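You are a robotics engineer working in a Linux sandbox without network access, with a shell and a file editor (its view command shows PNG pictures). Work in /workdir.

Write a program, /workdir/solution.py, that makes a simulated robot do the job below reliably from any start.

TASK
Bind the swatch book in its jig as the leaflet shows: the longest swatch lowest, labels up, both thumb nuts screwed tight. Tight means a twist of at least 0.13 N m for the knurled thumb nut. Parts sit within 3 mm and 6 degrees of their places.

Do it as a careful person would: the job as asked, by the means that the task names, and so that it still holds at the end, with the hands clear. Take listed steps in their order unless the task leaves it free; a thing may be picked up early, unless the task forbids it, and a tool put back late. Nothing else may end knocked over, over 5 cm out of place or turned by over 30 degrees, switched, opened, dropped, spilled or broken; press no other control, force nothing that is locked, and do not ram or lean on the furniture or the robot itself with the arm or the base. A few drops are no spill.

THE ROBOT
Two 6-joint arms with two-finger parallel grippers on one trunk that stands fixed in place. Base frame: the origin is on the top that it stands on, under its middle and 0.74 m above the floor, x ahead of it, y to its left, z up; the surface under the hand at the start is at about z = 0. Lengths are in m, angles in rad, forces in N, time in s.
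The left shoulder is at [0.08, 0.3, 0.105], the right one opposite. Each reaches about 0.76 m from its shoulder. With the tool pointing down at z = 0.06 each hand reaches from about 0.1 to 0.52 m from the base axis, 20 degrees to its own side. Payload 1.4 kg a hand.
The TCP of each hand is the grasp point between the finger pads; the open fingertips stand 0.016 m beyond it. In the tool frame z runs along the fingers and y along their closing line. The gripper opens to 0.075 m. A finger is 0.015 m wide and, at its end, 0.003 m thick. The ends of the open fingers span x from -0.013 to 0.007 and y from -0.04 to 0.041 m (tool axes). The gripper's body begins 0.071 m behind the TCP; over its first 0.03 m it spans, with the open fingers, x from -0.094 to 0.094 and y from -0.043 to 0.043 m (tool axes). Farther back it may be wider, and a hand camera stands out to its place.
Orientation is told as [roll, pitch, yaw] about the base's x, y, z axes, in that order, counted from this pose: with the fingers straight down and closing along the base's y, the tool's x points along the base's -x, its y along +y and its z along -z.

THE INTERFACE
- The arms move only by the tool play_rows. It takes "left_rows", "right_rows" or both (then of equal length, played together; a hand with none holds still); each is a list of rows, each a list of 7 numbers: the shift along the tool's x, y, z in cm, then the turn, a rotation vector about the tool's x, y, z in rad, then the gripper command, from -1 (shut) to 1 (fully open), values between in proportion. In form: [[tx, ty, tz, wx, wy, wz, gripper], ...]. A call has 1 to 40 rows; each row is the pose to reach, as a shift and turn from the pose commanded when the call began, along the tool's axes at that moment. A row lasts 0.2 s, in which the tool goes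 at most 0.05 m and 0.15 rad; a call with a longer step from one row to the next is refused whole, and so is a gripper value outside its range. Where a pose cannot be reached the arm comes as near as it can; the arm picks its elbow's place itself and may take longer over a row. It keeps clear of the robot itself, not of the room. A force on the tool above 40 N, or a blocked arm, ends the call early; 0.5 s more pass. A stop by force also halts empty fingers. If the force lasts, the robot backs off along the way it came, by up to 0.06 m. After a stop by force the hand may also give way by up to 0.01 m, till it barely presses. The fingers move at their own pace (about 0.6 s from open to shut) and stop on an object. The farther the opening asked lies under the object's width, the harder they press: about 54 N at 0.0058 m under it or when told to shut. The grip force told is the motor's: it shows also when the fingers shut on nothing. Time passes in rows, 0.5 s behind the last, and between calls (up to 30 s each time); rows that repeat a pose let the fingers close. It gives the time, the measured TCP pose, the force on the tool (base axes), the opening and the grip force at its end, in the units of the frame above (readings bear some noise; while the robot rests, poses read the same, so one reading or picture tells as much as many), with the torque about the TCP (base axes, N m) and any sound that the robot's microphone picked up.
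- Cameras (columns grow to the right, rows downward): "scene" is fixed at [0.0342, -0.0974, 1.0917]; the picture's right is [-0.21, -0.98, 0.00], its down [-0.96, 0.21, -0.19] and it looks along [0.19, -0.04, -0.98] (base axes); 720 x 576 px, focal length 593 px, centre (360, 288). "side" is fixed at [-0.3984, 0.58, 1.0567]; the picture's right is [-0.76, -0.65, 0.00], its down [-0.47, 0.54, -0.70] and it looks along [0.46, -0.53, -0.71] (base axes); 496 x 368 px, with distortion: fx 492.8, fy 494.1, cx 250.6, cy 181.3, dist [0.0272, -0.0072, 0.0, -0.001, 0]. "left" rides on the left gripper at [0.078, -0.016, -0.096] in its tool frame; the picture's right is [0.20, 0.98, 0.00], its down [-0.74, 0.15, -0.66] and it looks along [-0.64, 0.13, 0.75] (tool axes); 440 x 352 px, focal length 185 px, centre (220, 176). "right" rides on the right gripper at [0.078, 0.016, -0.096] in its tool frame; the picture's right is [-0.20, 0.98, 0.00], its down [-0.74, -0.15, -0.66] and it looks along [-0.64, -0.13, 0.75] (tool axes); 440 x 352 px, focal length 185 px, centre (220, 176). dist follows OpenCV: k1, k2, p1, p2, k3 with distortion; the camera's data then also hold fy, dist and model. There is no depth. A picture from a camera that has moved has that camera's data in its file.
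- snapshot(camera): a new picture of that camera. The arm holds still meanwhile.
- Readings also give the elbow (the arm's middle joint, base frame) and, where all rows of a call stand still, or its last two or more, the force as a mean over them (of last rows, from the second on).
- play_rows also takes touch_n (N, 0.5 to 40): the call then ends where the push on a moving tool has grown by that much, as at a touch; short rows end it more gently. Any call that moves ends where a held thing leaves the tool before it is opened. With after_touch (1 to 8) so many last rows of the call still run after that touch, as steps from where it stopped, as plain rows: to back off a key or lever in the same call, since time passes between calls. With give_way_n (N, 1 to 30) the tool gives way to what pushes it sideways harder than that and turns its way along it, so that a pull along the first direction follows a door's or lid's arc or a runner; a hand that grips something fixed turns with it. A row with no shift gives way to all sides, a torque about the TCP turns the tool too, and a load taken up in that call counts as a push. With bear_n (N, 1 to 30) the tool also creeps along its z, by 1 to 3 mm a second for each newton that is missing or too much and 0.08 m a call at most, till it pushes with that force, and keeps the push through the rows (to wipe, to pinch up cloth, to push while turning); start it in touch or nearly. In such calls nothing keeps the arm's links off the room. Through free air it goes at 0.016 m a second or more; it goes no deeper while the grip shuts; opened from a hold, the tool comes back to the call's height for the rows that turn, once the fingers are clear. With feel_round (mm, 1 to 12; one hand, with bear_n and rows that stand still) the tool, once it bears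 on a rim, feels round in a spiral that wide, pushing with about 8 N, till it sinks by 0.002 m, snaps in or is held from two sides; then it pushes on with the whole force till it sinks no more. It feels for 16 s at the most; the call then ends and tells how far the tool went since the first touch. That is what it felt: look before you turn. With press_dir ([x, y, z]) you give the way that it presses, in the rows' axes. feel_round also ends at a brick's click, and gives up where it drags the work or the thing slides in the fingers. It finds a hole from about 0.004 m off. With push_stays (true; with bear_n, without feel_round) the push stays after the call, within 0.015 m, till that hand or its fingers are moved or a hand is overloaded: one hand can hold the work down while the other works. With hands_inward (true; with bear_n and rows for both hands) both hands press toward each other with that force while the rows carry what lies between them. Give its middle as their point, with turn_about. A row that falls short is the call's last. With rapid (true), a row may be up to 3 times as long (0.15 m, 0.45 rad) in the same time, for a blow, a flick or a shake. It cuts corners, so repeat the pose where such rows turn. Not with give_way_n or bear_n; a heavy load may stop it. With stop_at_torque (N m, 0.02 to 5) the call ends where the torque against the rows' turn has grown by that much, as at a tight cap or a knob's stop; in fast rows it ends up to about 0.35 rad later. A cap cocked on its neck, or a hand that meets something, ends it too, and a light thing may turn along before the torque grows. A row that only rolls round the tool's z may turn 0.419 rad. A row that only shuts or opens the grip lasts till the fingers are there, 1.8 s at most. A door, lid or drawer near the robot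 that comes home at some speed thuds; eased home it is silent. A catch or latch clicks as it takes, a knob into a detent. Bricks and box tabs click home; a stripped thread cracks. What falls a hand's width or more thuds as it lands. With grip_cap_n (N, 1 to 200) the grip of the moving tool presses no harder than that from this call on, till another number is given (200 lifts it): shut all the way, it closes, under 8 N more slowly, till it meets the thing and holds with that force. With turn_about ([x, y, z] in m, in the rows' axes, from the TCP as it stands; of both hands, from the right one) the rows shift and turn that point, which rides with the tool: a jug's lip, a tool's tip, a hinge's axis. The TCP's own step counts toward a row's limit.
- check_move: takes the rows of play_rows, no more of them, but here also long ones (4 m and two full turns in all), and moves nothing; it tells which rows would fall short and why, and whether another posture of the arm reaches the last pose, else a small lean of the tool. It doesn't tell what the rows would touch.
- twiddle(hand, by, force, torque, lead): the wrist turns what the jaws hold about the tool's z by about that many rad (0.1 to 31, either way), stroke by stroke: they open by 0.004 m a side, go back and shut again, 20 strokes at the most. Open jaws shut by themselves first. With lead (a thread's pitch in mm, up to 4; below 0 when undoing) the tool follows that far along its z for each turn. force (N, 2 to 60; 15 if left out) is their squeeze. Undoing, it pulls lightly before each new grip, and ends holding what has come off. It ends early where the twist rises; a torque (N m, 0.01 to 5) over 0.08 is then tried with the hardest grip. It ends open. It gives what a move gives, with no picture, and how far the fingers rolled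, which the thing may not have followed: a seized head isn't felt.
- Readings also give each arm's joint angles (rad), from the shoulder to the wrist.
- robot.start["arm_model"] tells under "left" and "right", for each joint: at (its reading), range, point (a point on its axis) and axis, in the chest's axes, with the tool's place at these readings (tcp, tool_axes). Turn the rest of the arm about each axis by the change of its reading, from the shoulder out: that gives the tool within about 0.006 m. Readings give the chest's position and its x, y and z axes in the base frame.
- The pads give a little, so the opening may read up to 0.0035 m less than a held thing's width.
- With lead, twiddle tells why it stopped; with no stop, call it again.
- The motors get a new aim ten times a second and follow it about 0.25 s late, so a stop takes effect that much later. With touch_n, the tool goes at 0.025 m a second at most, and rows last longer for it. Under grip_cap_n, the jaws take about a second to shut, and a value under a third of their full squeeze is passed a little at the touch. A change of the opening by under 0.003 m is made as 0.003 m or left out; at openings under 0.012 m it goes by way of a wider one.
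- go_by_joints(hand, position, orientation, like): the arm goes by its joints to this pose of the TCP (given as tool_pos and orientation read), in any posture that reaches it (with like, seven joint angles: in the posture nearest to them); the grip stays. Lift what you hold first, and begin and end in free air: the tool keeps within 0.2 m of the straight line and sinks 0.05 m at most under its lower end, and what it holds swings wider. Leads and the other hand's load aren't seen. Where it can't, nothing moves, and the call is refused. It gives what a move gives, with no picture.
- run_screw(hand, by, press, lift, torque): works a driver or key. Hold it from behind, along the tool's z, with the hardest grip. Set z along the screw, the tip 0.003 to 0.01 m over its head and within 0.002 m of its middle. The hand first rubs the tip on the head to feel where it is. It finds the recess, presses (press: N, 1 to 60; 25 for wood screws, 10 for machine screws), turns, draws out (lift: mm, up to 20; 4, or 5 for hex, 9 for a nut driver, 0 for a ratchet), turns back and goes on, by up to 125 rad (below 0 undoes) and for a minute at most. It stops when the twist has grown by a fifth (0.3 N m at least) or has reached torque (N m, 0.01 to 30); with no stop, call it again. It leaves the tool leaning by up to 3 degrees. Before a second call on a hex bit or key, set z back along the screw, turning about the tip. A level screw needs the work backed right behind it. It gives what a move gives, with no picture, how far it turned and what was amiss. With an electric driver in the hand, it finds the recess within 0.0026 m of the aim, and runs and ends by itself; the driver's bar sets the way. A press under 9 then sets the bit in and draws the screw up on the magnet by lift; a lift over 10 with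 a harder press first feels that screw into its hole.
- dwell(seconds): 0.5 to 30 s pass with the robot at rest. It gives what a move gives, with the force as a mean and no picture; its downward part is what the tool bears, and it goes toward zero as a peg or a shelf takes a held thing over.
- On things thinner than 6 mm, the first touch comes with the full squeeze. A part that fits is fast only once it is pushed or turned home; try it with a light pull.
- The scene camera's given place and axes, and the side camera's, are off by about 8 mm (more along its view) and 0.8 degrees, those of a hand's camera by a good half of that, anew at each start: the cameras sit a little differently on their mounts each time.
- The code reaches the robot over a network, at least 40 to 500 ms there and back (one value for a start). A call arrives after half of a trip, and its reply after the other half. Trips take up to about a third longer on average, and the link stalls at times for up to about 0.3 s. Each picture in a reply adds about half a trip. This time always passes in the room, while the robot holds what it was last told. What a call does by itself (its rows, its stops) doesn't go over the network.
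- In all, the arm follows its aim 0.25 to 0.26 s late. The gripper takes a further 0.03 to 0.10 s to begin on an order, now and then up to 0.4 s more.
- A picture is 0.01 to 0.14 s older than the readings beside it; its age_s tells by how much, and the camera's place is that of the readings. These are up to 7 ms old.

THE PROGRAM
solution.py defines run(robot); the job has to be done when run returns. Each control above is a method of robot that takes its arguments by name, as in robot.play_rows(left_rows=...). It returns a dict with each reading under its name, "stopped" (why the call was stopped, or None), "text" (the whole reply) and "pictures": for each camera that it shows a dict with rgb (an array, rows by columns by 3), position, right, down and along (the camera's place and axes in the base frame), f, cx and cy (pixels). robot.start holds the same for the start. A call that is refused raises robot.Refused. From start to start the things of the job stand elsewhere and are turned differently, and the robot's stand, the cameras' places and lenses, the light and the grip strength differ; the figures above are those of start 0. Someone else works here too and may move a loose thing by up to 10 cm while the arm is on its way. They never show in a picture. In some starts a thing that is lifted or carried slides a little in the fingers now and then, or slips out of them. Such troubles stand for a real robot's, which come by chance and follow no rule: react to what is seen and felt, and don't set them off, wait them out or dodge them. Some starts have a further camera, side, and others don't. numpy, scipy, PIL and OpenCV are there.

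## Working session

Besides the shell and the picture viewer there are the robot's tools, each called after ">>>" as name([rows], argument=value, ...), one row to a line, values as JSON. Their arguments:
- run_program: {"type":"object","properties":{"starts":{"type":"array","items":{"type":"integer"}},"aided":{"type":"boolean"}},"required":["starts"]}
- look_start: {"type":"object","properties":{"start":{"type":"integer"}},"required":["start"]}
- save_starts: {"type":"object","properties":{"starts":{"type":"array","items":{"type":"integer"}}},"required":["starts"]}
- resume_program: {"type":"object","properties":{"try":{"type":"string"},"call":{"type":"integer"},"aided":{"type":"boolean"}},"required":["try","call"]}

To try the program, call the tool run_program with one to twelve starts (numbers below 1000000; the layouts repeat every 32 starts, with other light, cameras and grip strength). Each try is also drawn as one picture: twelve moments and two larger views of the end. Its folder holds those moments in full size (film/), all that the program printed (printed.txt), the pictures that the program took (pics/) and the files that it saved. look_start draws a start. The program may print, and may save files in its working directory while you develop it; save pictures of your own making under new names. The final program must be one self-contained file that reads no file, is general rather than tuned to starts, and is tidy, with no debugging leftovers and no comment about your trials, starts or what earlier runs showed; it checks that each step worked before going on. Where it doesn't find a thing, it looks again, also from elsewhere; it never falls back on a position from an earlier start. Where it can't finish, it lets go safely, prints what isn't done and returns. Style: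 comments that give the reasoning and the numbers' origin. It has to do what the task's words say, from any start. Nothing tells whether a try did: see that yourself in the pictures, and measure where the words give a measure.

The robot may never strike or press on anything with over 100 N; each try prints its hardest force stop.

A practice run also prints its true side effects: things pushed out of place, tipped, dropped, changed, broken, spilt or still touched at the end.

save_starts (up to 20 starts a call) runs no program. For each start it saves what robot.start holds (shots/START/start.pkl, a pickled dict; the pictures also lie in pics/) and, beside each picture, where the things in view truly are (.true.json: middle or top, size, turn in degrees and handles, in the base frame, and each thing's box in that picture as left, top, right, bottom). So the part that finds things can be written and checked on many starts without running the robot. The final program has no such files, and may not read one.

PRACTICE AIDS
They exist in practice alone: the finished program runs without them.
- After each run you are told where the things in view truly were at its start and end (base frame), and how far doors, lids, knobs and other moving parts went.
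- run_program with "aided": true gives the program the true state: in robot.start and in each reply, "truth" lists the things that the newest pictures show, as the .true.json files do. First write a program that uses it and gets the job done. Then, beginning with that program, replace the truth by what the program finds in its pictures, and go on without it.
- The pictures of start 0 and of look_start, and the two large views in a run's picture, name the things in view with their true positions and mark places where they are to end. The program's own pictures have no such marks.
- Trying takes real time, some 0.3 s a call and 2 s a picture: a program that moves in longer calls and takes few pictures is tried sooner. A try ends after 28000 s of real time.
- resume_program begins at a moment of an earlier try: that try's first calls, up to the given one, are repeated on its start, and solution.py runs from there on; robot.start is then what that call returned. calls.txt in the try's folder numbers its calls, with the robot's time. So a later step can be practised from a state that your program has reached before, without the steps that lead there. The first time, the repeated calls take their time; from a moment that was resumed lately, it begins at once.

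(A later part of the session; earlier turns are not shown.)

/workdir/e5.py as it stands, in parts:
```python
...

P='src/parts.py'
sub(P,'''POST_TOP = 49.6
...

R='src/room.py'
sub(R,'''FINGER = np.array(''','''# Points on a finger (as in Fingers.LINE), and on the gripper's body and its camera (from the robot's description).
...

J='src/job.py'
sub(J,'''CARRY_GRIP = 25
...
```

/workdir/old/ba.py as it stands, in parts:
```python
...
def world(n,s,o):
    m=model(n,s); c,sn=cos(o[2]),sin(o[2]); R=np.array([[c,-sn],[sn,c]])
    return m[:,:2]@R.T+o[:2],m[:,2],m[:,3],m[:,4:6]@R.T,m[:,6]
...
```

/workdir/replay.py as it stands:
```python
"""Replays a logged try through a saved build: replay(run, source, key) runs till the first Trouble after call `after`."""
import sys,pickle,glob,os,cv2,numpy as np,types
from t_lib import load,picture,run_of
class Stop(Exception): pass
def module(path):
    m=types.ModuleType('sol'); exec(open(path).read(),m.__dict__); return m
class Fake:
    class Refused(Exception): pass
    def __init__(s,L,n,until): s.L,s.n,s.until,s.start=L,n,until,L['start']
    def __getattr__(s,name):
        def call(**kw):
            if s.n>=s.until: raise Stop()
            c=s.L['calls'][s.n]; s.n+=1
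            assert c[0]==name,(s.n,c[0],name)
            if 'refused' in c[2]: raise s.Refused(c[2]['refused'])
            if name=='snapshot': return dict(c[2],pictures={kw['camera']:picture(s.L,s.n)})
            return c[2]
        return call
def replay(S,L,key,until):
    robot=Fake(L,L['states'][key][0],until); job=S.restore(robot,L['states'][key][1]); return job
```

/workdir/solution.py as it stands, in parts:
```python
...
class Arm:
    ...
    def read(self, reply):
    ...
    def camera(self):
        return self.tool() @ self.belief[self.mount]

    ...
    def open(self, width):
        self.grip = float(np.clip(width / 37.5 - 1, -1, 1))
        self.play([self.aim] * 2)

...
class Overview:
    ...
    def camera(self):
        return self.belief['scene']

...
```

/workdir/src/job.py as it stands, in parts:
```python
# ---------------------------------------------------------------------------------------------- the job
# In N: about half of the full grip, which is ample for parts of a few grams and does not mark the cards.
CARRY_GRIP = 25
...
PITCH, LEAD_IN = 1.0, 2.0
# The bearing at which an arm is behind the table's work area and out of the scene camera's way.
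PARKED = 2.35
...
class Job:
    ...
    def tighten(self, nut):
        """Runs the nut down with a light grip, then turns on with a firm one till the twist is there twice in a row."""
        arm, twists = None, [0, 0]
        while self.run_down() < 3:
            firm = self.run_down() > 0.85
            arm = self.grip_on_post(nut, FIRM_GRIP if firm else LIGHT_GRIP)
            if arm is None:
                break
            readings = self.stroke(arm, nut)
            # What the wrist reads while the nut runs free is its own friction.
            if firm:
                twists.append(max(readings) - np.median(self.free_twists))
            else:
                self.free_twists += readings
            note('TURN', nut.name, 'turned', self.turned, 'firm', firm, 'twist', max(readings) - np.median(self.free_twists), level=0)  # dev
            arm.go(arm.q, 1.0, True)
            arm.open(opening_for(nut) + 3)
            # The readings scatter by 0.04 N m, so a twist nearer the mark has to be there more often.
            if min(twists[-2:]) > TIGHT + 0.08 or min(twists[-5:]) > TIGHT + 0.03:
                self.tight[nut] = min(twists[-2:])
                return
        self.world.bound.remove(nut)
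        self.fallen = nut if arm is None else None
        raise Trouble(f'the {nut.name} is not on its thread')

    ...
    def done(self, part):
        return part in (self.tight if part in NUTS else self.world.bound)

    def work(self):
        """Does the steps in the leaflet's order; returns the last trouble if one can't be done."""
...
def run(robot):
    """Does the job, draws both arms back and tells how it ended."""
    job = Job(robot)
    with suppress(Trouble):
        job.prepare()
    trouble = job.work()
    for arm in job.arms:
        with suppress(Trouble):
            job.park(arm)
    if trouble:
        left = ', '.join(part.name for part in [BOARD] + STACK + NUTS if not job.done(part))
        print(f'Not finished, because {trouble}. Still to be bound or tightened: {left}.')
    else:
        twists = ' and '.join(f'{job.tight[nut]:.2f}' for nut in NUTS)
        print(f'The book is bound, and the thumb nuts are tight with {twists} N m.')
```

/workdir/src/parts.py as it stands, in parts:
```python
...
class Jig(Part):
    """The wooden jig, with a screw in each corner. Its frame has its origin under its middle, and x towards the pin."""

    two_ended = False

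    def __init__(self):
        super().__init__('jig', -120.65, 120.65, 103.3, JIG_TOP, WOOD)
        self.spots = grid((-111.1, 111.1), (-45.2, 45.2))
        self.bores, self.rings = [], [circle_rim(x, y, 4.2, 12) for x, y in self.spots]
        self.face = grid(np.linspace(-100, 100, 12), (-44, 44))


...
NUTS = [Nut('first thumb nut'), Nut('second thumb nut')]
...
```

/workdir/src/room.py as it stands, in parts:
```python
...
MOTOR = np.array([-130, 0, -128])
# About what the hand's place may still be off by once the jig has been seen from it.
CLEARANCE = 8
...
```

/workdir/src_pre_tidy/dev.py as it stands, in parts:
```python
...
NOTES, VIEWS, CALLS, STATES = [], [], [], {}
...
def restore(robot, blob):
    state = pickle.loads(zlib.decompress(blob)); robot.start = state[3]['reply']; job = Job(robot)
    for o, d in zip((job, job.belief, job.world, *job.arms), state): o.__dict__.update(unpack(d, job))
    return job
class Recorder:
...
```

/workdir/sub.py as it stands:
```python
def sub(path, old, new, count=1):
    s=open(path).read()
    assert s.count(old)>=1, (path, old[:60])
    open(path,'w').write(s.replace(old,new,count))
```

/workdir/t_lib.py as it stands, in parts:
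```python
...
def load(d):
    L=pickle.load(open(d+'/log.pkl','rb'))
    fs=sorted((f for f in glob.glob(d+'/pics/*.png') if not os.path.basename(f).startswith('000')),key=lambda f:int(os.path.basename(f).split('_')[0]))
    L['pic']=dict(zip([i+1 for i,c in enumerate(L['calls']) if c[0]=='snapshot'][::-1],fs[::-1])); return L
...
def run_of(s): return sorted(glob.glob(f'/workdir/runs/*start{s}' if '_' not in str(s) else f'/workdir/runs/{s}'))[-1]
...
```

```bash
cd /workdir && cat > e6.py <<'E'
from sub import sub
J='src/job.py'
sub(J,"# In N: about half of the full grip, which is ample for parts of a few grams and does not mark the cards.","# In N: about half of the full grip, and ample for such light parts.")
sub(J,"# The bearing at which an arm is behind the table's work area and out of the scene camera's way.","# The bearing at which an arm is swung back past its own side, where it hides nothing from the scene camera.")
sub(J,"self.tight[nut] = min","self.tight[nut.name] = min")
sub(J,"return part in (self.tight if part in NUTS else self.world.bound)","return part.name in self.tight if part in NUTS else part in self.world.bound")
sub(J,"f'{job.tight[nut]:.2f}' for nut in NUTS","f'{twist:.2f}' for twist in job.tight.values()")
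sub('src/room.py',"# About what the hand's place may still be off by once the jig has been seen from it.","# Room for the several millimetres by which the hand may be off its believed place.")
sub('src/parts.py',"The wooden jig, with a screw in each corner. Its frame","The wooden jig, with a round mark at each corner. Its frame")
sub('src/parts.py',"Its frame has its origin under its middle, and x towards the pin.","Its origin is under its middle, and x is towards the pin.")
E
python e6.py && python t_lint.py && python build.py && cp solution.py sol_new.py && python - <<'E'
MODS=('base','view','parts','belief','arm','room','eyes','job','dev')
open('/workdir/sol_pre.py','w').write(''.join(open(f'/workdir/src_pre_tidy/{n}.py').read() for n in MODS))
E
cat t_lib.py | head -40; grep -E "^0 [0-9]+ (TROUBLE|DRAG|POSTURE)" runs/034_*/notes.txt runs/033_*/notes.txt | cut -c1-150 | head -70
```

```text
unused [('run', 2356)]
local unused probes 374 {'poses'}
local unused outline 581 {'eye'}
undefined {'refusal'}
2370 lines; over 120: 0 max 120
no docstring: []
2467 lines
import pickle,sys,glob,re,os,numpy as np,cv2,build
exec(build.source())
np.set_printoptions(precision=2,suppress=True,linewidth=200)
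def load(d):
    L=pickle.load(open(d+'/log.pkl','rb'))
    fs=sorted((f for f in glob.glob(d+'/pics/*.png') if not os.path.basename(f).startswith('000')),key=lambda f:int(os.path.basename(f).split('_')[0]))
    L['pic']=dict(zip([i+1 for i,c in enumerate(L['calls']) if c[0]=='snapshot'][::-1],fs[::-1])); return L
def picture(L,n):
    c=L['calls'][n-1]; p=dict(c[2]['pictures'][c[1]['camera']]); p['rgb']=cv2.imread(L['pic'][n])[...,::-1]; return p
def run_of(s): return sorted(glob.glob(f'/workdir/runs/*start{s}' if '_' not in str(s) else f'/workdir/runs/{s}'))[-1]
def nums(t): return np.array([float(x) for x in re.findall(r'-?\d+\.?\d*',t)])

def greys(L,d,cam):
    G=L.setdefault('greys',{}).setdefault(cam,[])
    if not G:
        import json
        f=glob.glob(f'{d}/pics/000*{cam}*.png')
        if f:
            p=json.load(open(f[0][:-4]+'.json')); p['rgb']=cv2.imread(f[0])[...,::-1]; View(p,G)
        else:
            for n in sorted(L['pic'])[2:]:
                if L['calls'][n-1][1]['camera']==cam:
                    try: View(picture(L,n),G); break
                    except IndexError: pass
    return G
runs/034_start1034/notes.txt:0 373 TROUBLE the black swatch does not go in
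runs/034_start1034/notes.txt:0 429 TROUBLE the black swatch is not where it was
runs/034_start1035/notes.txt:0 65 TROUBLE the left arm was stopped: stopped in row 23 (left hand): the held thing left the tool; the commanded pose is
runs/034_start1035/notes.txt:0 278 TROUBLE the back board does not go in
runs/034_start1044/notes.txt:0 205 TROUBLE the left arm was stopped: stopped in row 1 (left hand): the held thing left the tool; the commanded pose is
runs/034_start1044/notes.txt:0 522 TROUBLE the first thumb nut is not where it was
runs/034_start1048/notes.txt:0 293 TROUBLE the pink swatch is not where it was
runs/034_start1048/notes.txt:0 343 TROUBLE the white swatch is not where it was
runs/034_start1050/notes.txt:0 37 TROUBLE the left arm was stopped: stopped in row 16 (left hand): the held thing left the tool; the commanded pose is
runs/034_start1050/notes.txt:0 413 TROUBLE the right arm was stopped: out of reach
runs/034_start1050/notes.txt:0 684 TROUBLE the right arm was stopped: stopped in row 15 (right hand): the held thing left the tool; the commanded pose
runs/034_start1051/notes.txt:0 39 TROUBLE the left arm was stopped: stopped in row 14 (left hand): the held thing left the tool; the commanded pose is
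runs/034_start1051/notes.txt:0 310 TROUBLE the yellow swatch is not where it was
runs/034_start1051/notes.txt:0 316 TROUBLE the left arm was stopped: out of reach
runs/034_start1051/notes.txt:0 347 TROUBLE the right arm was stopped: stopped in row 9 (right hand): the arm was blocked (forearm on something outside
runs/034_start1052/notes.txt:0 859 TROUBLE the left arm was stopped: stopped in row 14 (left hand): the held thing left the tool; the commanded pose i
runs/034_start1053/notes.txt:0 61 TROUBLE the back board is not to be seen in its place
runs/034_start1053/notes.txt:0 187 TROUBLE the left arm was stopped: stopped in row 12 (left hand): the held thing left the tool; the commanded pose i
runs/034_start1053/notes.txt:0 203 TROUBLE there is no room for the fingers beside the red swatch
runs/033_start1024/notes.txt:0 54 TROUBLE the back board is not to be seen in its place
runs/033_start1024/notes.txt:0 375 TROUBLE the right arm was stopped: stopped in row 2 (right hand): the held thing left the tool; the commanded pose 
runs/033_start1024/notes.txt:0 434 TROUBLE the white swatch is not to be seen in its place
runs/033_start1025/notes.txt:0 533 TROUBLE the binding strip is not where it was
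runs/033_start1026/notes.txt:0 66 TROUBLE the back board is not to be seen in its place
runs/033_start1028/notes.txt:0 702 TROUBLE the left arm was stopped: stopped in row 4 (left hand): the held thing left the tool; the commanded pose is
runs/033_start1028/notes.txt:0 820 TROUBLE the left arm was stopped: stopped in row 1 (left hand): the held thing left the tool; the commanded pose is
runs/033_start1029/notes.txt:0 539 TROUBLE the right arm was stopped: stopped in row 9 (right hand): the held thing left the tool; the commanded pose 
runs/033_start1029/notes.txt:0 568 TROUBLE the right arm was stopped: stopped in row 5 (right hand): the held thing left the tool; the commanded pose 
runs/033_start1029/notes.txt:0 584 TROUBLE the binding strip is not where it was
runs/033_start1029/notes.txt:0 597 TROUBLE the binding strip is not where it was
runs/033_start1029/notes.txt:0 610 TROUBLE the binding strip is not where it was
runs/033_start1029/notes.txt:0 624 TROUBLE there is no room for the fingers beside the binding strip
runs/033_start1029/notes.txt:0 646 TROUBLE the fingers missed the binding strip
runs/033_start1029/notes.txt:0 658 TROUBLE the binding strip is not where it was
runs/033_start1029/notes.txt:0 693 TROUBLE the fingers missed the binding strip
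runs/033_start1029/notes.txt:0 699 TROUBLE the binding strip is out of reach
runs/033_start1029/notes.txt:0 722 TROUBLE the right arm cannot take up the pose
runs/033_start1029/notes.txt:0 734 TROUBLE the binding strip is not where it was
runs/033_start1029/notes.txt:0 774 TROUBLE the binding strip is not where it was
runs/033_start1029/notes.txt:0 803 TROUBLE the binding strip is not where it was
runs/033_start1029/notes.txt:0 825 TROUBLE the binding strip is not where it was
runs/033_start1029/notes.txt:0 840 TROUBLE the binding strip is not where it was
runs/033_start1029/notes.txt:0 862 TROUBLE the binding strip is not where it was
runs/033_start1029/notes.txt:0 879 TROUBLE the binding strip is not where it was
runs/033_start1029/notes.txt:0 901 TROUBLE the binding strip is not where it was
runs/033_start1029/notes.txt:0 940 TROUBLE the binding strip is not where it was
runs/033_start1030/notes.txt:0 96 TROUBLE the left arm was stopped: stopped in row 16 (left hand): the held thing left the tool; the commanded pose is
runs/033_start1030/notes.txt:0 213 TROUBLE the left arm was stopped: stopped in row 8 (left hand): the held thing left the tool; the commanded pose is
runs/033_start1030/notes.txt:0 605 TROUBLE the left arm was stopped: stopped in row 6 (left hand): the held thing left the tool; the commanded pose is
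runs/033_start1037/notes.txt:0 404 TROUBLE the right arm was stopped: stopped in row 6 (right hand): the held thing left the tool; the commanded pose 
runs/033_start1037/notes.txt:0 492 TROUBLE the right arm was stopped: stopped in row 7 (right hand): the held thing left the tool; the commanded pose 
runs/033_start1037/notes.txt:0 515 TROUBLE there is no room for the fingers beside the header card
runs/033_start1037/notes.txt:0 519 DRAG header card right [-30.6 -39.6 0.00]
runs/033_start1037/notes.txt:0 548 TROUBLE there is no room for the fingers beside the header card
runs/033_start1037/notes.txt:0 552 DRAG header card right [-45.5 -20.6 0.00]
runs/033_start1037/notes.txt:0 636 TROUBLE the right arm was stopped: stopped in row 4 (right hand): the held thing left the tool; the commanded pose 
runs/033_start1037/notes.txt:0 673 TROUBLE the right arm was stopped: stopped in row 5 (right hand): the held thing left the tool; the commanded pose 
runs/033_start1038/notes.txt:0 633 TROUBLE the right arm was stopped: stopped in row 9 (right hand): the held thing left the tool; the commanded pose 
runs/033_start1038/notes.txt:0 650 TROUBLE the right arm was stopped: stopped in row 9 (right hand): the held thing left the tool; the commanded pose 
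runs/033_start1038/notes.txt:0 705 TROUBLE the fingers meet something beside the second thumb nut
runs/033_start1041/notes.txt:0 394 TROUBLE the left arm was stopped: stopped in row 10 (left hand): the held thing left the tool; the commanded pose i
runs/033_start1041/notes.txt:0 415 TROUBLE the left arm cannot take up the pose
runs/033_start1041/notes.txt:0 660 TROUBLE the second thumb nut is not where it was
runs/033_start1041/notes.txt:0 675 TROUBLE the second thumb nut is not where it was
```

```bash
cd /workdir && cat > t_same.py <<'E'
import sys,pickle,numpy as np,time
from replay import *
A,B=module('sol_pre.py'),module('sol_new.py')
def flat(x):
    if isinstance(x,dict): return [v for k in sorted(x) for v in flat(x[k])]
    if isinstance(x,(list,tuple)): return [v for y in x for v in flat(y)]
    return [] if isinstance(x,str) else [float(x)]
def trace(S,L,key,n):
    blob=L['states'][key]; robot=Fake(L,blob[0],blob[0]+n); rec=S.Recorder(robot); S.CALLS.clear(); S.NOTES.clear()
    job=S.restore(rec,blob[1])
    if S is B: job.tight={p.name:0.3 for p in job.tight}
    why='end'
    try: job.work()
    except Stop: why='stop'
    except AssertionError as e: why='diverged %s'%e
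    return [(c[0],flat(c[1])) for c in S.CALLS],why
for run,keys,n in eval(sys.argv[1]):
    L=load(run_of(run))
    for key in keys:
        if key not in L['states']: print(run,'has',list(L['states'])); continue
        t=time.time(); (a,wa),(b,wb)=trace(A,L,key,n),trace(B,L,key,n)
        d=max([np.abs(np.subtract(x[1],y[1])).max(initial=0) if len(x[1])==len(y[1]) else 9e9 for x,y in zip(a,b)],default=0)
        print(run,key,len(a),len(b),wa,wb,'max diff',d,'%.0fs'%(time.time()-t),flush=True)
E
(timeout 550 python t_same.py "[('034_start1045',[0,1,9,11],45),('034_start1044',['t522','t523'],30)]" > o1.txt 2>&1 &
timeout 550 python t_same.py "[('033_start1037',['t515','t492','t636','t673'],30),('033_start1038',['t633','t650'],30)]" > o2.txt 2>&1; wait); cat o1.txt o2.txt
```

```text
034_start1045 0 45 45 stop stop max diff 4.9768700272068145e-08 30s
034_start1045 1 45 45 stop stop max diff 8.249798622017579e-10 11s
034_start1045 9 45 45 stop stop max diff 9.967493497242685e-11 6s
034_start1045 11 45 45 stop stop max diff 3.9605652091267984e-10 5s
034_start1044 t522 25 25 diverged (548, 'play_rows', 'go_by_joints') diverged (548, 'play_rows', 'go_by_joints') max diff 7.676703717152122e-11 6s
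034_start1044 has [0, 1, 2, 3, 't208', 4, 5, 6, 7, 8, 9, 10, 11, 't522', 12]
033_start1037 t515 30 30 stop stop max diff 9.860889882418178e-12 12s
033_start1037 has [0, 1, 2, 3, 4, 5, 6, 7, 8, 't407', 9, 't495', 't515', 't548', 10, 't639', 't676', 11, 12]
033_start1037 has [0, 1, 2, 3, 4, 5, 6, 7, 8, 't407', 9, 't495', 't515', 't548', 10, 't639', 't676', 11, 12]
033_start1037 has [0, 1, 2, 3, 4, 5, 6, 7, 8, 't407', 9, 't495', 't515', 't548', 10, 't639', 't676', 11, 12]
033_start1038 has [0, 1, 2, 3, 4, 5, 6, 7, 8, 9, 10, 11, 't634', 't651', 12, 't705']
033_start1038 has [0, 1, 2, 3, 4, 5, 6, 7, 8, 9, 10, 11, 't634', 't651', 12, 't705']
```

```bash
cd /workdir && (timeout 550 python t_same.py "[('033_start1037',['t495','t639','t676'],30),('034_start1045',[12],170)]" > o1.txt 2>&1 &
timeout 550 python t_same.py "[('033_start1038',['t634','t651','t705'],40)]" > o2.txt 2>&1; wait); cat o1.txt o2.txt
```

```text
033_start1037 t495 30 30 stop stop max diff 2.133893062250536e-11 12s
033_start1037 t639 12 12 diverged (652, 'play_rows', 'go_by_joints') diverged (652, 'play_rows', 'go_by_joints') max diff 1.1081624506914522e-10 9s
033_start1037 t676 30 30 stop stop max diff 1.9983303900517058e-10 12s
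034_start1045 12 66 66 diverged (596, 'play_rows', 'go_by_joints') diverged (596, 'play_rows', 'go_by_joints') max diff 4.6373997975024395e-09 8s
033_start1038 t634 40 40 stop stop max diff 3.4904745760400147e-11 4s
033_start1038 t651 40 40 stop stop max diff 1.390558779235107e-10 7s
033_start1038 t705 19 19 diverged (725, 'play_rows', 'go_by_joints') diverged (725, 'play_rows', 'go_by_joints') max diff 1.7955492648269455e-10 5s
```

```bash
cd /workdir && cat > t_div.py <<'E'
import sys
sys.argv=[sys.argv[0],'[]']
exec(open('t_same.py').read())
for run,key,n in (('034_start1045',12,170),('034_start1044','t522',30),('033_start1037','t639',30),('033_start1038','t705',40)):
    L=load(run_of(run)); c,why=trace(B,L,key,n); n0=L['states'][key][0]
    print(run,why)
    ds=[]
    for k,(name,v) in enumerate(c):
        w=flat(L['calls'][n0+k][1])
        ds.append('%d:%s'%(n0+k+1,'%.2f'%np.abs(np.subtract(v,w)).max(initial=0) if len(v)==len(w) else 'len%d/%d'%(len(v)//7,len(w)//7)))
    print(' '.join(ds[-26:])); print([t for t in B.NOTES if t[0]==0][-3:])
E
python t_div.py
```

```text
034_start1045 diverged (596, 'play_rows', 'go_by_joints')
570:0.00 571:0.00 572:0.00 573:0.00 574:0.00 575:0.00 576:0.00 577:0.00 578:0.00 579:0.00 580:0.00 581:0.00 582:0.00 583:0.00 584:0.00 585:0.00 586:0.00 587:0.00 588:0.00 589:0.00 590:0.26 591:0.00 592:0.00 593:1.68 594:len3/4 595:len3/16
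[(0, 0, 'PICK second thumb nut right cost 0.15 G 0.00 -0.00 flip False'), (0, 54, 'PUT second thumb nut 0.00 0.00 2.3 [0.65 -0.72 -2.5]'), (0, 66, 'SHORT right [1.50 1.93 21.8 0.01 -0.04 1.38] False')]
034_start1044 diverged (548, 'play_rows', 'go_by_joints')
523:0.00 524:0.00 525:0.00 526:0.00 527:0.00 528:0.00 529:0.00 530:0.00 531:0.00 532:0.00 533:0.00 534:0.00 535:0.00 536:0.00 537:0.00 538:0.00 539:0.00 540:0.00 541:0.00 542:0.00 543:0.00 544:0.00 545:0.00 546:0.00 547:len37/40
[(0, 6, 'PICK first thumb nut right cost 0.17 G 0.00 -0.00 flip False'), (0, 25, 'SHORT right [-44.9 -167.3 -3.5 0.05 -0.01 0.58] False')]
033_start1037 diverged (652, 'play_rows', 'go_by_joints')
640:0.00 641:0.00 642:0.00 643:0.00 644:0.00 645:0.00 646:0.00 647:0.00 648:0.00 649:0.00 650:0.00 651:len29/37
[(0, 9, 'PICK binding strip right cost 2.9 G 0.00 -0.00 flip False'), (0, 12, 'SHORT right [43.3 -125.2 2.4 0.00 -0.03 -0.69] False')]
033_start1038 diverged (725, 'play_rows', 'go_by_joints')
706:0.00 707:0.00 708:0.00 709:0.00 710:0.00 711:0.00 712:0.00 713:0.00 714:0.00 715:0.00 716:0.00 717:0.00 718:0.00 719:0.00 720:0.00 721:0.00 722:0.00 723:0.00 724:len8/40
[(0, 0, 'PICK second thumb nut right cost 0.03 G 0.00 -0.00 flip True'), (0, 19, 'SHORT right [6.6 1.63 -3.7 -0.11 0.10 2.6] False')]
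```

>>> run_program(starts=[1034,1035,1051,1028,1029,1036,1039,1040,1042,1043,1046,1049], aided=true)

```text
start 1034: the program ran to its end; ended at 1765 s after 878 calls; force stops 0; side effects: none; picture: runs/035_start1034/film.png
truly, at the start (base frame, m): back board middle [0.408, 0.46, 0.025], turned 11.0 degrees; black swatch card middle [0.243, -0.223, 0.014], turned -84.0 degrees; blue swatch card middle [0.224, 0.302, 0.014], turned -74.0 degrees; green swatch card middle [0.177, 0.466, 0.014], turned -74.0 degrees; red swatch card middle [0.226, -0.054, 0.014], turned -84.0 degrees; orange swatch card middle [0.2, 0.384, 0.014], turned -74.0 degrees; yellow swatch card middle [0.251, -0.308, 0.014], turned -84.0 degrees; pink swatch card middle [0.247, 0.22, 0.014], turned -74.0 degrees; white swatch card middle [0.299, 0.077, 0.012], turned -174.0 degrees; header card middle [0.41, -0.035, 0.014], turned -86.0 degrees; binding strip middle [0.416, -0.115, 0.014], turned -86.0 degrees; knurled thumb nut middle [0.433, -0.222, 0.007], turned 30.0 degrees; knurled thumb nut middle [0.463, -0.317, 0.007], turned -86.0 degrees; binding leaflet middle [0.576, 0.176, 0.133], turned -91.0 degrees; ribbed rest middle [0.213, 0.341, 0.006], turned -74.0 degrees; ribbed rest middle [0.238, -0.178, 0.006], turned -84.0 degrees
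truly, at the end (base frame, m): back board middle [0.301, 0.1, 0.035], turned -90.0 degrees; black swatch card middle [0.291, 0.1, 0.016], turned -90.0 degrees; blue swatch card middle [0.297, 0.1, 0.02], turned -91.0 degrees; green swatch card middle [0.304, 0.1, 0.024], turned -90.0 degrees; red swatch card middle [0.31, 0.1, 0.028], turned -91.0 degrees; orange swatch card middle [0.316, 0.1, 0.032], turned -90.0 degrees; yellow swatch card middle [0.322, 0.1, 0.036], turned -91.0 degrees; pink swatch card middle [0.327, 0.1, 0.04], turned -91.0 degrees; white swatch card middle [0.334, 0.1, 0.044], turned -91.0 degrees; header card middle [0.343, 0.1, 0.047], turned -91.0 degrees; binding strip middle [0.343, 0.1, 0.051], turned -92.0 degrees; knurled thumb nut middle [0.365, 0.099, 0.059], turned -7.0 degrees; knurled thumb nut middle [0.32, 0.1, 0.059], turned 32.0 degrees
The book is bound, and the thumb nuts are tight with 0.36 and 0.23 N m.
calls 878 troubles 1 []

start 1035: the program ran to its end; ended at 1780 s after 999 calls; force stops 0; side effects: none; picture: runs/035_start1035/film.png
truly, at the start (base frame, m): back board middle [0.389, 0.26, 0.025], turned -13.0 degrees; black swatch card middle [0.262, -0.28, 0.014], turned -77.0 degrees; blue swatch card middle [0.215, 0.217, 0.014], turned -98.0 degrees; green swatch card middle [0.24, 0.385, 0.014], turned -98.0 degrees; red swatch card middle [0.225, -0.114, 0.014], turned -77.0 degrees; orange swatch card middle [0.227, 0.301, 0.014], turned -98.0 degrees; yellow swatch card middle [0.281, -0.363, 0.014], turned -77.0 degrees; pink swatch card middle [0.202, 0.133, 0.014], turned -98.0 degrees; white swatch card middle [0.296, 0.069, 0.009], turned 96.0 degrees; header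 card middle [0.4, -0.13, 0.014], turned -90.0 degrees; binding strip middle [0.4, -0.21, 0.014], turned -90.0 degrees; knurled thumb nut middle [0.428, -0.339, 0.007], turned 92.0 degrees; knurled thumb nut middle [0.432, -0.449, 0.007], turned 162.0 degrees; ribbed rest middle [0.4, -0.165, 0.006], turned -90.0 degrees; ribbed rest middle [0.252, -0.236, 0.006], turned -77.0 degrees; ribbed rest middle [0.221, 0.256, 0.006], turned -98.0 degrees
truly, at the end (base frame, m): back board middle [0.301, 0.0, 0.035], turned -90.0 degrees; black swatch card middle [0.291, 0.001, 0.016], turned -90.0 degrees; blue swatch card middle [0.297, 0.001, 0.02], turned -91.0 degrees; green swatch card middle [0.303, 0.0, 0.024], turned -91.0 degrees; red swatch card middle [0.309, 0.0, 0.028], turned -91.0 degrees; orange swatch card middle [0.315, 0.001, 0.032], turned -91.0 degrees; yellow swatch card middle [0.321, 0.0, 0.036], turned -91.0 degrees; pink swatch card middle [0.327, 0.0, 0.04], turned -91.0 degrees; white swatch card middle [0.333, 0.0, 0.044], turned -91.0 degrees; header card middle [0.341, 0.0, 0.047], turned -91.0 degrees; binding strip middle [0.342, -0.001, 0.051], turned -91.0 degrees; knurled thumb nut middle [0.32, 0.0, 0.059], turned 60.0 degrees; knurled thumb nut middle [0.365, -0.001, 0.059], turned 127.0 degrees
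The book is bound, and the thumb nuts are tight with 0.45 and 0.33 N m.
calls 999 troubles 0 []

start 1051: the program ran to its end; ended at 2767 s after 1314 calls; force stops 0; side effects: none; picture: runs/035_start1051/film.png
truly, at the start (base frame, m): back board middle [0.398, 0.42, 0.025], turned -3.0 degrees; black swatch card middle [0.177, -0.102, 0.014], turned -81.0 degrees; blue swatch card middle [0.265, 0.388, 0.014], turned -89.0 degrees; green swatch card middle [0.261, 0.558, 0.014], turned -89.0 degrees; red swatch card middle [0.15, 0.066, 0.014], turned -81.0 degrees; orange swatch card middle [0.263, 0.473, 0.014], turned -89.0 degrees; yellow swatch card middle [0.191, -0.185, 0.014], turned -81.0 degrees; pink swatch card middle [0.267, 0.303, 0.014], turned -89.0 degrees; white swatch card middle [0.325, -0.09, 0.009], turned -169.0 degrees; header card middle [0.323, 0.054, 0.014], turned -92.0 degrees; binding strip middle [0.321, -0.026, 0.014], turned -92.0 degrees; knurled thumb nut middle [0.391, -0.225, 0.007], turned 162.0 degrees; knurled thumb nut middle [0.5, -0.083, 0.007], turned -156.0 degrees; binding leaflet middle [0.573, 0.23, 0.133], turned -84.0 degrees; ribbed rest middle [0.264, 0.428, 0.006], turned -89.0 degrees; folded blue t-shirt middle [0.605, -0.26, 0.031], turned 3.0 degrees
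truly, at the end (base frame, m): back board middle [0.301, 0.2, 0.035], turned -90.0 degrees; black swatch card middle [0.291, 0.199, 0.016], turned -90.0 degrees; blue swatch card middle [0.297, 0.201, 0.02], turned -91.0 degrees; green swatch card middle [0.303, 0.201, 0.024], turned -91.0 degrees; red swatch card middle [0.311, 0.201, 0.028], turned -90.0 degrees; orange swatch card middle [0.316, 0.201, 0.032], turned -90.0 degrees; yellow swatch card middle [0.322, 0.201, 0.036], turned -90.0 degrees; pink swatch card middle [0.329, 0.2, 0.04], turned -91.0 degrees; white swatch card middle [0.334, 0.2, 0.044], turned -91.0 degrees; header card middle [0.343, 0.2, 0.047], turned -91.0 degrees; binding strip middle [0.343, 0.2, 0.051], turned -92.0 degrees; knurled thumb nut middle [0.365, 0.2, 0.059], turned -133.0 degrees; knurled thumb nut middle [0.32, 0.2, 0.059], turned -166.0 degrees
The book is bound, and the thumb nuts are tight with 0.33 and 0.27 N m.
calls 1314 troubles 14 []

start 1028: the program ran to its end; ended at 2195 s after 1070 calls; force stops 0; side effects: none; picture: runs/035_start1028/film.png
truly, at the start (base frame, m): back board middle [0.378, 0.235, 0.025], turned -5.0 degrees; black swatch card middle [0.234, -0.305, 0.014], turned -81.0 degrees; blue swatch card middle [0.24, 0.189, 0.014], turned -80.0 degrees; green swatch card middle [0.21, 0.356, 0.014], turned -80.0 degrees; red swatch card middle [0.208, -0.137, 0.014], turned -81.0 degrees; orange swatch card middle [0.225, 0.272, 0.014], turned -80.0 degrees; yellow swatch card middle [0.248, -0.389, 0.014], turned -81.0 degrees; pink swatch card middle [0.256, 0.105, 0.014], turned -80.0 degrees; white swatch card middle [0.421, -0.102, 0.017], turned 63.0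 degrees; header card middle [0.393, -0.121, 0.014], turned -92.0 degrees; binding strip middle [0.391, -0.201, 0.014], turned -92.0 degrees; knurled thumb nut middle [0.366, -0.396, 0.007], turned 13.0 degrees; knurled thumb nut middle [0.371, -0.262, 0.007], turned 93.0 degrees; ribbed rest middle [0.392, -0.156, 0.006], turned -92.0 degrees; ribbed rest middle [0.233, 0.228, 0.006], turned -80.0 degrees; ribbed rest middle [0.227, -0.26, 0.006], turned -81.0 degrees
truly, at the end (base frame, m): back board middle [0.301, 0.0, 0.035], turned -90.0 degrees; black swatch card middle [0.291, -0.001, 0.016], turned -90.0 degrees; blue swatch card middle [0.297, 0.0, 0.02], turned -90.0 degrees; green swatch card middle [0.304, 0.0, 0.024], turned -90.0 degrees; red swatch card middle [0.309, 0.0, 0.028], turned -90.0 degrees; orange swatch card middle [0.315, 0.0, 0.032], turned -90.0 degrees; yellow swatch card middle [0.321, -0.001, 0.036], turned -90.0 degrees; pink swatch card middle [0.328, -0.001, 0.04], turned -90.0 degrees; white swatch card middle [0.334, 0.0, 0.044], turned -90.0 degrees; header card middle [0.342, 0.0, 0.047], turned -91.0 degrees; binding strip middle [0.342, -0.001, 0.051], turned -92.0 degrees; knurled thumb nut middle [0.365, -0.001, 0.059], turned 150.0 degrees; knurled thumb nut middle [0.32, 0.0, 0.059], turned 89.0 degrees
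The book is bound, and the thumb nuts are tight with 0.39 and 0.27 N m.
calls 1070 troubles 11 []

start 1029: the program ran to its end; ended at 1958 s after 974 calls; force stops 0; side effects: none; picture: runs/035_start1029/film.png
truly, at the start (base frame, m): back board middle [0.36, 0.163, 0.025], turned 12.0 degrees; black swatch card middle [0.286, -0.329, 0.014], turned -85.0 degrees; blue swatch card middle [0.187, 0.229, 0.014], turned -93.0 degrees; green swatch card middle [0.197, 0.398, 0.014], turned -93.0 degrees; red swatch card middle [0.272, -0.159, 0.014], turned -85.0 degrees; orange swatch card middle [0.192, 0.313, 0.014], turned -93.0 degrees; yellow swatch card middle [0.293, -0.413, 0.014], turned -85.0 degrees; pink swatch card middle [0.182, 0.144, 0.014], turned -93.0 degrees; white swatch card middle [0.541, -0.27, 0.002], turned 92.0 degrees; header card middle [0.4, -0.13, 0.014], turned -90.0 degrees; binding strip middle [0.4, -0.21, 0.014], turned -90.0 degrees; knurled thumb nut middle [0.469, -0.057, 0.007], turned -63.0 degrees; knurled thumb nut middle [0.084, -0.135, 0.007], turned 99.0 degrees; ribbed rest middle [0.282, -0.284, 0.006], turned -85.0 degrees; ribbed rest middle [0.4, -0.165, 0.006], turned -90.0 degrees; ribbed rest middle [0.189, 0.268, 0.006], turned -93.0 degrees
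truly, at the end (base frame, m): back board middle [0.301, 0.0, 0.035], turned -90.0 degrees; black swatch card middle [0.293, 0.0, 0.016], turned -91.0 degrees; blue swatch card middle [0.298, -0.001, 0.02], turned -91.0 degrees; green swatch card middle [0.304, 0.0, 0.024], turned -91.0 degrees; red swatch card middle [0.31, 0.0, 0.028], turned -91.0 degrees; orange swatch card middle [0.316, 0.0, 0.032], turned -91.0 degrees; yellow swatch card middle [0.323, 0.0, 0.036], turned -90.0 degrees; pink swatch card middle [0.328, -0.001, 0.04], turned -90.0 degrees; white swatch card middle [0.334, -0.001, 0.044], turned -90.0 degrees; header card middle [0.343, -0.001, 0.047], turned -91.0 degrees; binding strip middle [0.343, -0.001, 0.051], turned -91.0 degrees; knurled thumb nut middle [0.365, -0.001, 0.059], turned -112.0 degrees; knurled thumb nut middle [0.32, 0.0, 0.059], turned 124.0 degrees
The book is bound, and the thumb nuts are tight with 0.48 and 0.23 N m.
calls 974 troubles 3 []

start 1036: the program ran to its end; ended at 1760 s after 834 calls; force stops 0; side effects: none; picture: runs/035_start1036/film.png
truly, at the start (base frame, m): back board middle [0.372, 0.198, 0.025], turned -154.0 degrees; black swatch card middle [0.255, -0.273, 0.014], turned -85.0 degrees; blue swatch card middle [0.198, 0.212, 0.014], turned -86.0 degrees; green swatch card middle [0.186, 0.382, 0.014], turned -86.0 degrees; red swatch card middle [0.24, -0.103, 0.014], turned -85.0 degrees; orange swatch card middle [0.192, 0.297, 0.014], turned -86.0 degrees; yellow swatch card middle [0.262, -0.358, 0.014], turned -85.0 degrees; pink swatch card middle [0.204, 0.127, 0.014], turned -86.0 degrees; white swatch card middle [0.435, -0.344, 0.002], turned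 2.0 degrees; header card middle [0.404, -0.14, 0.014], turned -84.0 degrees; binding strip middle [0.413, -0.22, 0.014], turned -84.0 degrees; knurled thumb nut middle [0.128, -0.255, 0.007], turned 152.0 degrees; knurled thumb nut middle [0.402, -0.419, 0.007], turned 72.0 degrees; ribbed rest middle [0.408, -0.175, 0.006], turned -84.0 degrees; ribbed rest middle [0.251, -0.228, 0.006], turned -85.0 degrees; ribbed rest middle [0.195, 0.252, 0.006], turned -86.0 degrees
truly, at the end (base frame, m): back board middle [0.301, 0.0, 0.035], turned -90.0 degrees; black swatch card middle [0.291, 0.0, 0.016], turned -89.0 degrees; blue swatch card middle [0.297, 0.001, 0.02], turned -90.0 degrees; green swatch card middle [0.303, 0.001, 0.024], turned -90.0 degrees; red swatch card middle [0.309, 0.001, 0.028], turned -90.0 degrees; orange swatch card middle [0.316, 0.0, 0.032], turned -90.0 degrees; yellow swatch card middle [0.322, 0.001, 0.036], turned -90.0 degrees; pink swatch card middle [0.328, 0.001, 0.04], turned -90.0 degrees; white swatch card middle [0.334, 0.0, 0.044], turned -90.0 degrees; header card middle [0.343, 0.001, 0.047], turned -89.0 degrees; binding strip middle [0.413, -0.22, 0.014], turned -84.0 degrees; knurled thumb nut middle [0.128, -0.255, 0.007], turned 152.0 degrees; knurled thumb nut middle [0.402, -0.419, 0.007], turned 72.0 degrees
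Not finished, because the binding strip is out of reach. Still to be bound or tightened: binding strip, first thumb nut, second thumb nut.
calls 834 troubles 20 []

start 1039: the program ran to its end; ended at 3198 s after 1636 calls; force stops 0; side effects: none; picture: runs/035_start1039/film.png
truly, at the start (base frame, m): back board middle [0.404, 0.42, 0.025], turned 171.0 degrees; black swatch card middle [0.263, -0.098, 0.014], turned -84.0 degrees; blue swatch card middle [0.263, 0.405, 0.014], turned -90.0 degrees; green swatch card middle [0.263, 0.575, 0.014], turned -90.0 degrees; red swatch card middle [0.246, 0.071, 0.014], turned -84.0 degrees; orange swatch card middle [0.263, 0.49, 0.014], turned -90.0 degrees; yellow swatch card middle [0.272, -0.183, 0.014], turned -84.0 degrees; pink swatch card middle [0.263, 0.32, 0.014], turned -90.0 degrees; white swatch card middle [0.127, 0.143, 0.002], turned -177.0 degrees; header card middle [0.403, 0.068, 0.014], turned -94.0 degrees; binding strip middle [0.396, -0.012, 0.014], turned -94.0 degrees; knurled thumb nut middle [0.038, -0.108, 0.007], turned -130.0 degrees; knurled thumb nut middle [0.439, -0.276, 0.007], turned 119.0 degrees; binding leaflet middle [0.588, 0.274, 0.133], turned -85.0 degrees; folded blue t-shirt middle [0.605, -0.26, 0.031], turned 3.0 degrees; ribbed rest middle [0.263, 0.445, 0.006], turned -90.0 degrees
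truly, at the end (base frame, m): back board middle [0.3, 0.201, 0.035], turned -90.0 degrees; black swatch card middle [0.292, 0.2, 0.016], turned -90.0 degrees; blue swatch card middle [0.297, 0.202, 0.02], turned -90.0 degrees; green swatch card middle [0.303, 0.201, 0.024], turned -90.0 degrees; red swatch card middle [0.31, 0.201, 0.028], turned -90.0 degrees; orange swatch card middle [0.315, 0.201, 0.032], turned -90.0 degrees; yellow swatch card middle [0.322, 0.201, 0.036], turned -90.0 degrees; pink swatch card middle [0.327, 0.201, 0.04], turned -90.0 degrees; white swatch card middle [0.333, 0.201, 0.044], turned -90.0 degrees; header card middle [0.373, 0.148, 0.028], turned -90.0 degrees; binding strip middle [0.396, -0.012, 0.014], turned -94.0 degrees; knurled thumb nut middle [0.038, -0.108, 0.007], turned -130.0 degrees; knurled thumb nut middle [0.439, -0.276, 0.007], turned 119.0 degrees
Not finished, because the header card is not where it was. Still to be bound or tightened: header card, binding strip, first thumb nut, second thumb nut.
calls 1636 troubles 20 []

start 1040: the program ran to its end; ended at 1687 s after 807 calls; force stops 0; side effects: none; picture: runs/035_start1040/film.png
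truly, at the start (base frame, m): back board middle [0.404, 0.138, 0.025], turned -17.0 degrees; black swatch card middle [0.201, -0.384, 0.014], turned -80.0 degrees; blue swatch card middle [0.235, 0.127, 0.014], turned -86.0 degrees; green swatch card middle [0.224, 0.296, 0.014], turned -86.0 degrees; red swatch card middle [0.17, -0.217, 0.014], turned -80.0 degrees; orange swatch card middle [0.229, 0.211, 0.014], turned -86.0 degrees; yellow swatch card middle [0.216, -0.468, 0.014], turned -80.0 degrees; pink swatch card middle [0.24, 0.042, 0.014], turned -86.0 degrees; white swatch card middle [0.361, -0.525, 0.012], turned -106.0 degrees; header card middle [0.399, -0.209, 0.014], turned -107.0 degrees; binding strip middle [0.376, -0.285, 0.014], turned -107.0 degrees; knurled thumb nut middle [0.468, -0.195, 0.007], turned 171.0 degrees; ribbed rest middle [0.192, -0.34, 0.006], turned -80.0 degrees; folded grey t-shirt middle [0.613, 0.36, 0.031], turned -3.0 degrees; ribbed rest middle [0.232, 0.167, 0.006], turned -86.0 degrees; folded grey t-shirt middle [0.603, 0.362, 0.01], turned -2.0 degrees
truly, at the end (base frame, m): back board middle [0.302, -0.1, 0.035], turned -90.0 degrees; black swatch card middle [0.292, -0.1, 0.016], turned -91.0 degrees; blue swatch card middle [0.299, -0.1, 0.02], turned -91.0 degrees; green swatch card middle [0.305, -0.101, 0.024], turned -90.0 degrees; red swatch card middle [0.31, -0.101, 0.028], turned -90.0 degrees; orange swatch card middle [0.316, -0.099, 0.032], turned -90.0 degrees; yellow swatch card middle [0.322, -0.1, 0.036], turned -90.0 degrees; pink swatch card middle [0.328, -0.1, 0.04], turned -91.0 degrees; white swatch card middle [0.334, -0.1, 0.044], turned -91.0 degrees; header card middle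 [0.342, -0.1, 0.047], turned -91.0 degrees; binding strip middle [0.342, -0.101, 0.051], turned -92.0 degrees; knurled thumb nut middle [0.321, -0.1, 0.059], turned -67.0 degrees; knurled thumb nut middle [0.366, -0.101, 0.059], turned 2.0 degrees
The book is bound, and the thumb nuts are tight with 0.45 and 0.53 N m.
calls 807 troubles 0 []

start 1042: the program ran to its end; ended at 1347 s after 688 calls; force stops 0; side effects: none; picture: runs/035_start1042/film.png
truly, at the start (base frame, m): back board middle [0.397, 0.096, 0.025], turned -18.0 degrees; black swatch card middle [0.236, -0.515, 0.014], turned -96.0 degrees; blue swatch card middle [0.166, -0.014, 0.014], turned -79.0 degrees; green swatch card middle [0.133, 0.153, 0.014], turned -79.0 degrees; red swatch card middle [0.253, -0.346, 0.014], turned -96.0 degrees; orange swatch card middle [0.149, 0.069, 0.014], turned -79.0 degrees; yellow swatch card middle [0.227, -0.6, 0.014], turned -96.0 degrees; pink swatch card middle [0.183, -0.097, 0.014], turned -79.0 degrees; white swatch card middle [0.297, -0.169, 0.012], turned -46.0 degrees; header card middle [0.396, -0.348, 0.014], turned -78.0 degrees; binding strip middle [0.413, -0.426, 0.014], turned -78.0 degrees; knurled thumb nut middle [0.255, -0.264, 0.007], turned -13.0 degrees; knurled thumb nut middle [0.427, -0.538, 0.007], turned -22.0 degrees; ribbed rest middle [0.404, -0.382, 0.006], turned -78.0 degrees; binding leaflet middle [0.605, -0.208, 0.133], turned -92.0 degrees; folded grey t-shirt middle [0.613, 0.26, 0.031], turned -3.0 degrees
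truly, at the end (base frame, m): back board middle [0.301, -0.2, 0.035], turned -90.0 degrees; black swatch card middle [0.292, -0.2, 0.016], turned -91.0 degrees; blue swatch card middle [0.298, -0.199, 0.02], turned -90.0 degrees; green swatch card middle [0.303, -0.2, 0.024], turned -91.0 degrees; red swatch card middle [0.31, -0.2, 0.028], turned -91.0 degrees; orange swatch card middle [0.316, -0.2, 0.032], turned -91.0 degrees; yellow swatch card middle [0.322, -0.199, 0.036], turned -91.0 degrees; pink swatch card middle [0.327, -0.2, 0.04], turned -91.0 degrees; white swatch card middle [0.334, -0.2, 0.044], turned -91.0 degrees; header card middle [0.342, -0.2, 0.047], turned -91.0 degrees; binding strip middle [0.343, -0.2, 0.051], turned -92.0 degrees; knurled thumb nut middle [0.365, -0.201, 0.059], turned -92.0 degrees; knurled thumb nut middle [0.32, -0.2, 0.059], turned 7.0 degrees
The book is bound, and the thumb nuts are tight with 0.49 and 0.38 N m.
calls 688 troubles 0 []

start 1043: the program ran to its end; ended at 1587 s after 777 calls; force stops 0; side effects: none; picture: runs/035_start1043/film.png
truly, at the start (base frame, m): back board middle [0.432, 0.4, 0.025], turned -9.0 degrees; black swatch card middle [0.153, -0.065, 0.014], turned -98.0 degrees; blue swatch card middle [0.25, 0.431, 0.014], turned -98.0 degrees; green swatch card middle [0.272, 0.599, 0.014], turned -98.0 degrees; red swatch card middle [0.176, 0.104, 0.014], turned -98.0 degrees; orange swatch card middle [0.261, 0.515, 0.014], turned -98.0 degrees; yellow swatch card middle [0.142, -0.149, 0.014], turned -98.0 degrees; pink swatch card middle [0.238, 0.346, 0.014], turned -98.0 degrees; white swatch card middle [0.317, 0.203, 0.012], turned -53.0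 degrees; header card middle [0.382, 0.023, 0.014], turned -124.0 degrees; binding strip middle [0.338, -0.044, 0.014], turned -124.0 degrees; knurled thumb nut middle [0.285, -0.236, 0.007], turned 34.0 degrees; knurled thumb nut middle [0.299, -0.154, 0.007], turned -22.0 degrees; binding leaflet middle [0.601, 0.181, 0.133], turned -93.0 degrees; folded blue t-shirt middle [0.605, -0.26, 0.031], turned 3.0 degrees; folded blue t-shirt middle [0.603, -0.253, 0.01], turned 3.0 degrees
truly, at the end (base frame, m): back board middle [0.301, 0.2, 0.035], turned -90.0 degrees; black swatch card middle [0.291, 0.201, 0.016], turned -91.0 degrees; blue swatch card middle [0.297, 0.201, 0.02], turned -91.0 degrees; green swatch card middle [0.304, 0.2, 0.024], turned -91.0 degrees; red swatch card middle [0.31, 0.2, 0.028], turned -91.0 degrees; orange swatch card middle [0.315, 0.201, 0.032], turned -91.0 degrees; yellow swatch card middle [0.322, 0.2, 0.036], turned -91.0 degrees; pink swatch card middle [0.327, 0.2, 0.04], turned -91.0 degrees; white swatch card middle [0.334, 0.2, 0.044], turned -91.0 degrees; header card middle [0.343, 0.2, 0.047], turned -91.0 degrees; binding strip middle [0.343, 0.2, 0.051], turned -92.0 degrees; knurled thumb nut middle [0.365, 0.199, 0.059], turned -56.0 degrees; knurled thumb nut middle [0.32, 0.2, 0.059], turned 150.0 degrees
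The book is bound, and the thumb nuts are tight with 0.25 and 0.41 N m.
calls 777 troubles 1 []

start 1046: the program ran to its end; ended at 1582 s after 696 calls; force stops 0; side effects: none; picture: runs/035_start1046/film.png
truly, at the start (base frame, m): back board middle [0.492, 0.062, 0.025], turned 92.0 degrees; black swatch card middle [0.261, -0.471, 0.014], turned -86.0 degrees; blue swatch card middle [0.181, 0.004, 0.014], turned -101.0 degrees; green swatch card middle [0.213, 0.171, 0.014], turned -101.0 degrees; red swatch card middle [0.249, -0.302, 0.014], turned -86.0 degrees; orange swatch card middle [0.197, 0.087, 0.014], turned -101.0 degrees; yellow swatch card middle [0.267, -0.556, 0.014], turned -86.0 degrees; pink swatch card middle [0.165, -0.08, 0.014], turned -101.0 degrees; white swatch card middle [0.42, -0.54, 0.002], turned 122.0 degrees; header card middle [0.398, -0.327, 0.014], turned -92.0 degrees; binding strip middle [0.396, -0.407, 0.014], turned -92.0 degrees; knurled thumb nut middle [0.46, -0.224, 0.007], turned 121.0 degrees; knurled thumb nut middle [0.094, -0.458, 0.007], turned 23.0 degrees; ribbed rest middle [0.397, -0.362, 0.006], turned -92.0 degrees; binding leaflet middle [0.612, -0.226, 0.133], turned -90.0 degrees; ribbed rest middle [0.258, -0.427, 0.006], turned -86.0 degrees
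truly, at the end (base frame, m): back board middle [0.301, -0.2, 0.035], turned -90.0 degrees; black swatch card middle [0.292, -0.2, 0.016], turned -90.0 degrees; blue swatch card middle [0.298, -0.199, 0.02], turned -91.0 degrees; green swatch card middle [0.304, -0.2, 0.024], turned -90.0 degrees; red swatch card middle [0.31, -0.201, 0.028], turned -91.0 degrees; orange swatch card middle [0.317, -0.201, 0.032], turned -91.0 degrees; yellow swatch card middle [0.322, -0.201, 0.036], turned -91.0 degrees; pink swatch card middle [0.328, -0.2, 0.04], turned -91.0 degrees; white swatch card middle [0.334, -0.201, 0.044], turned -91.0 degrees; header card middle [0.343, -0.2, 0.047], turned -91.0 degrees; binding strip middle [0.343, -0.2, 0.051], turned -92.0 degrees; knurled thumb nut middle [0.365, -0.201, 0.059], turned 86.0 degrees; knurled thumb nut middle [0.32, -0.2, 0.059], turned 83.0 degrees
The book is bound, and the thumb nuts are tight with 0.36 and 0.47 N m.
calls 696 troubles 1 []

start 1049: the program ran to its end; ended at 2090 s after 981 calls; force stops 0; side effects: none; picture: runs/035_start1049/film.png
truly, at the start (base frame, m): back board middle [0.364, 0.114, 0.025], turned 0.0 degrees; black swatch card middle [0.193, -0.383, 0.014], turned -91.0 degrees; blue swatch card middle [0.236, 0.115, 0.014], turned -97.0 degrees; green swatch card middle [0.257, 0.284, 0.014], turned -97.0 degrees; red swatch card middle [0.196, -0.213, 0.014], turned -91.0 degrees; orange swatch card middle [0.247, 0.2, 0.014], turned -97.0 degrees; yellow swatch card middle [0.192, -0.468, 0.014], turned -91.0 degrees; pink swatch card middle [0.225, 0.031, 0.014], turned -97.0 degrees; white swatch card middle [0.337, -0.298, 0.017], turned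 157.0 degrees; header card middle [0.373, -0.294, 0.014], turned -112.0 degrees; binding strip middle [0.344, -0.369, 0.014], turned -110.0 degrees; knurled thumb nut middle [0.398, -0.45, 0.007], turned -151.0 degrees; knurled thumb nut middle [0.417, -0.507, 0.007], turned -82.0 degrees; ribbed rest middle [0.36, -0.326, 0.006], turned -111.0 degrees; binding leaflet middle [0.564, -0.134, 0.133], turned -87.0 degrees; ribbed rest middle [0.241, 0.155, 0.006], turned -97.0 degrees
truly, at the end (base frame, m): back board middle [0.302, -0.1, 0.035], turned -90.0 degrees; black swatch card middle [0.292, -0.099, 0.016], turned -91.0 degrees; blue swatch card middle [0.299, -0.099, 0.02], turned -91.0 degrees; green swatch card middle [0.304, -0.099, 0.024], turned -91.0 degrees; red swatch card middle [0.31, -0.1, 0.028], turned -91.0 degrees; orange swatch card middle [0.316, -0.1, 0.032], turned -91.0 degrees; yellow swatch card middle [0.323, -0.1, 0.036], turned -91.0 degrees; pink swatch card middle [0.328, -0.1, 0.04], turned -91.0 degrees; white swatch card middle [0.334, -0.1, 0.044], turned -91.0 degrees; header card middle [0.343, -0.1, 0.047], turned -92.0 degrees; binding strip middle [0.343, -0.1, 0.051], turned -92.0 degrees; knurled thumb nut middle [0.366, -0.101, 0.059], turned -122.0 degrees; knurled thumb nut middle [0.321, -0.1, 0.059], turned -43.0 degrees
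The book is bound, and the thumb nuts are tight with 0.26 and 0.24 N m.
calls 981 troubles 9 []
```

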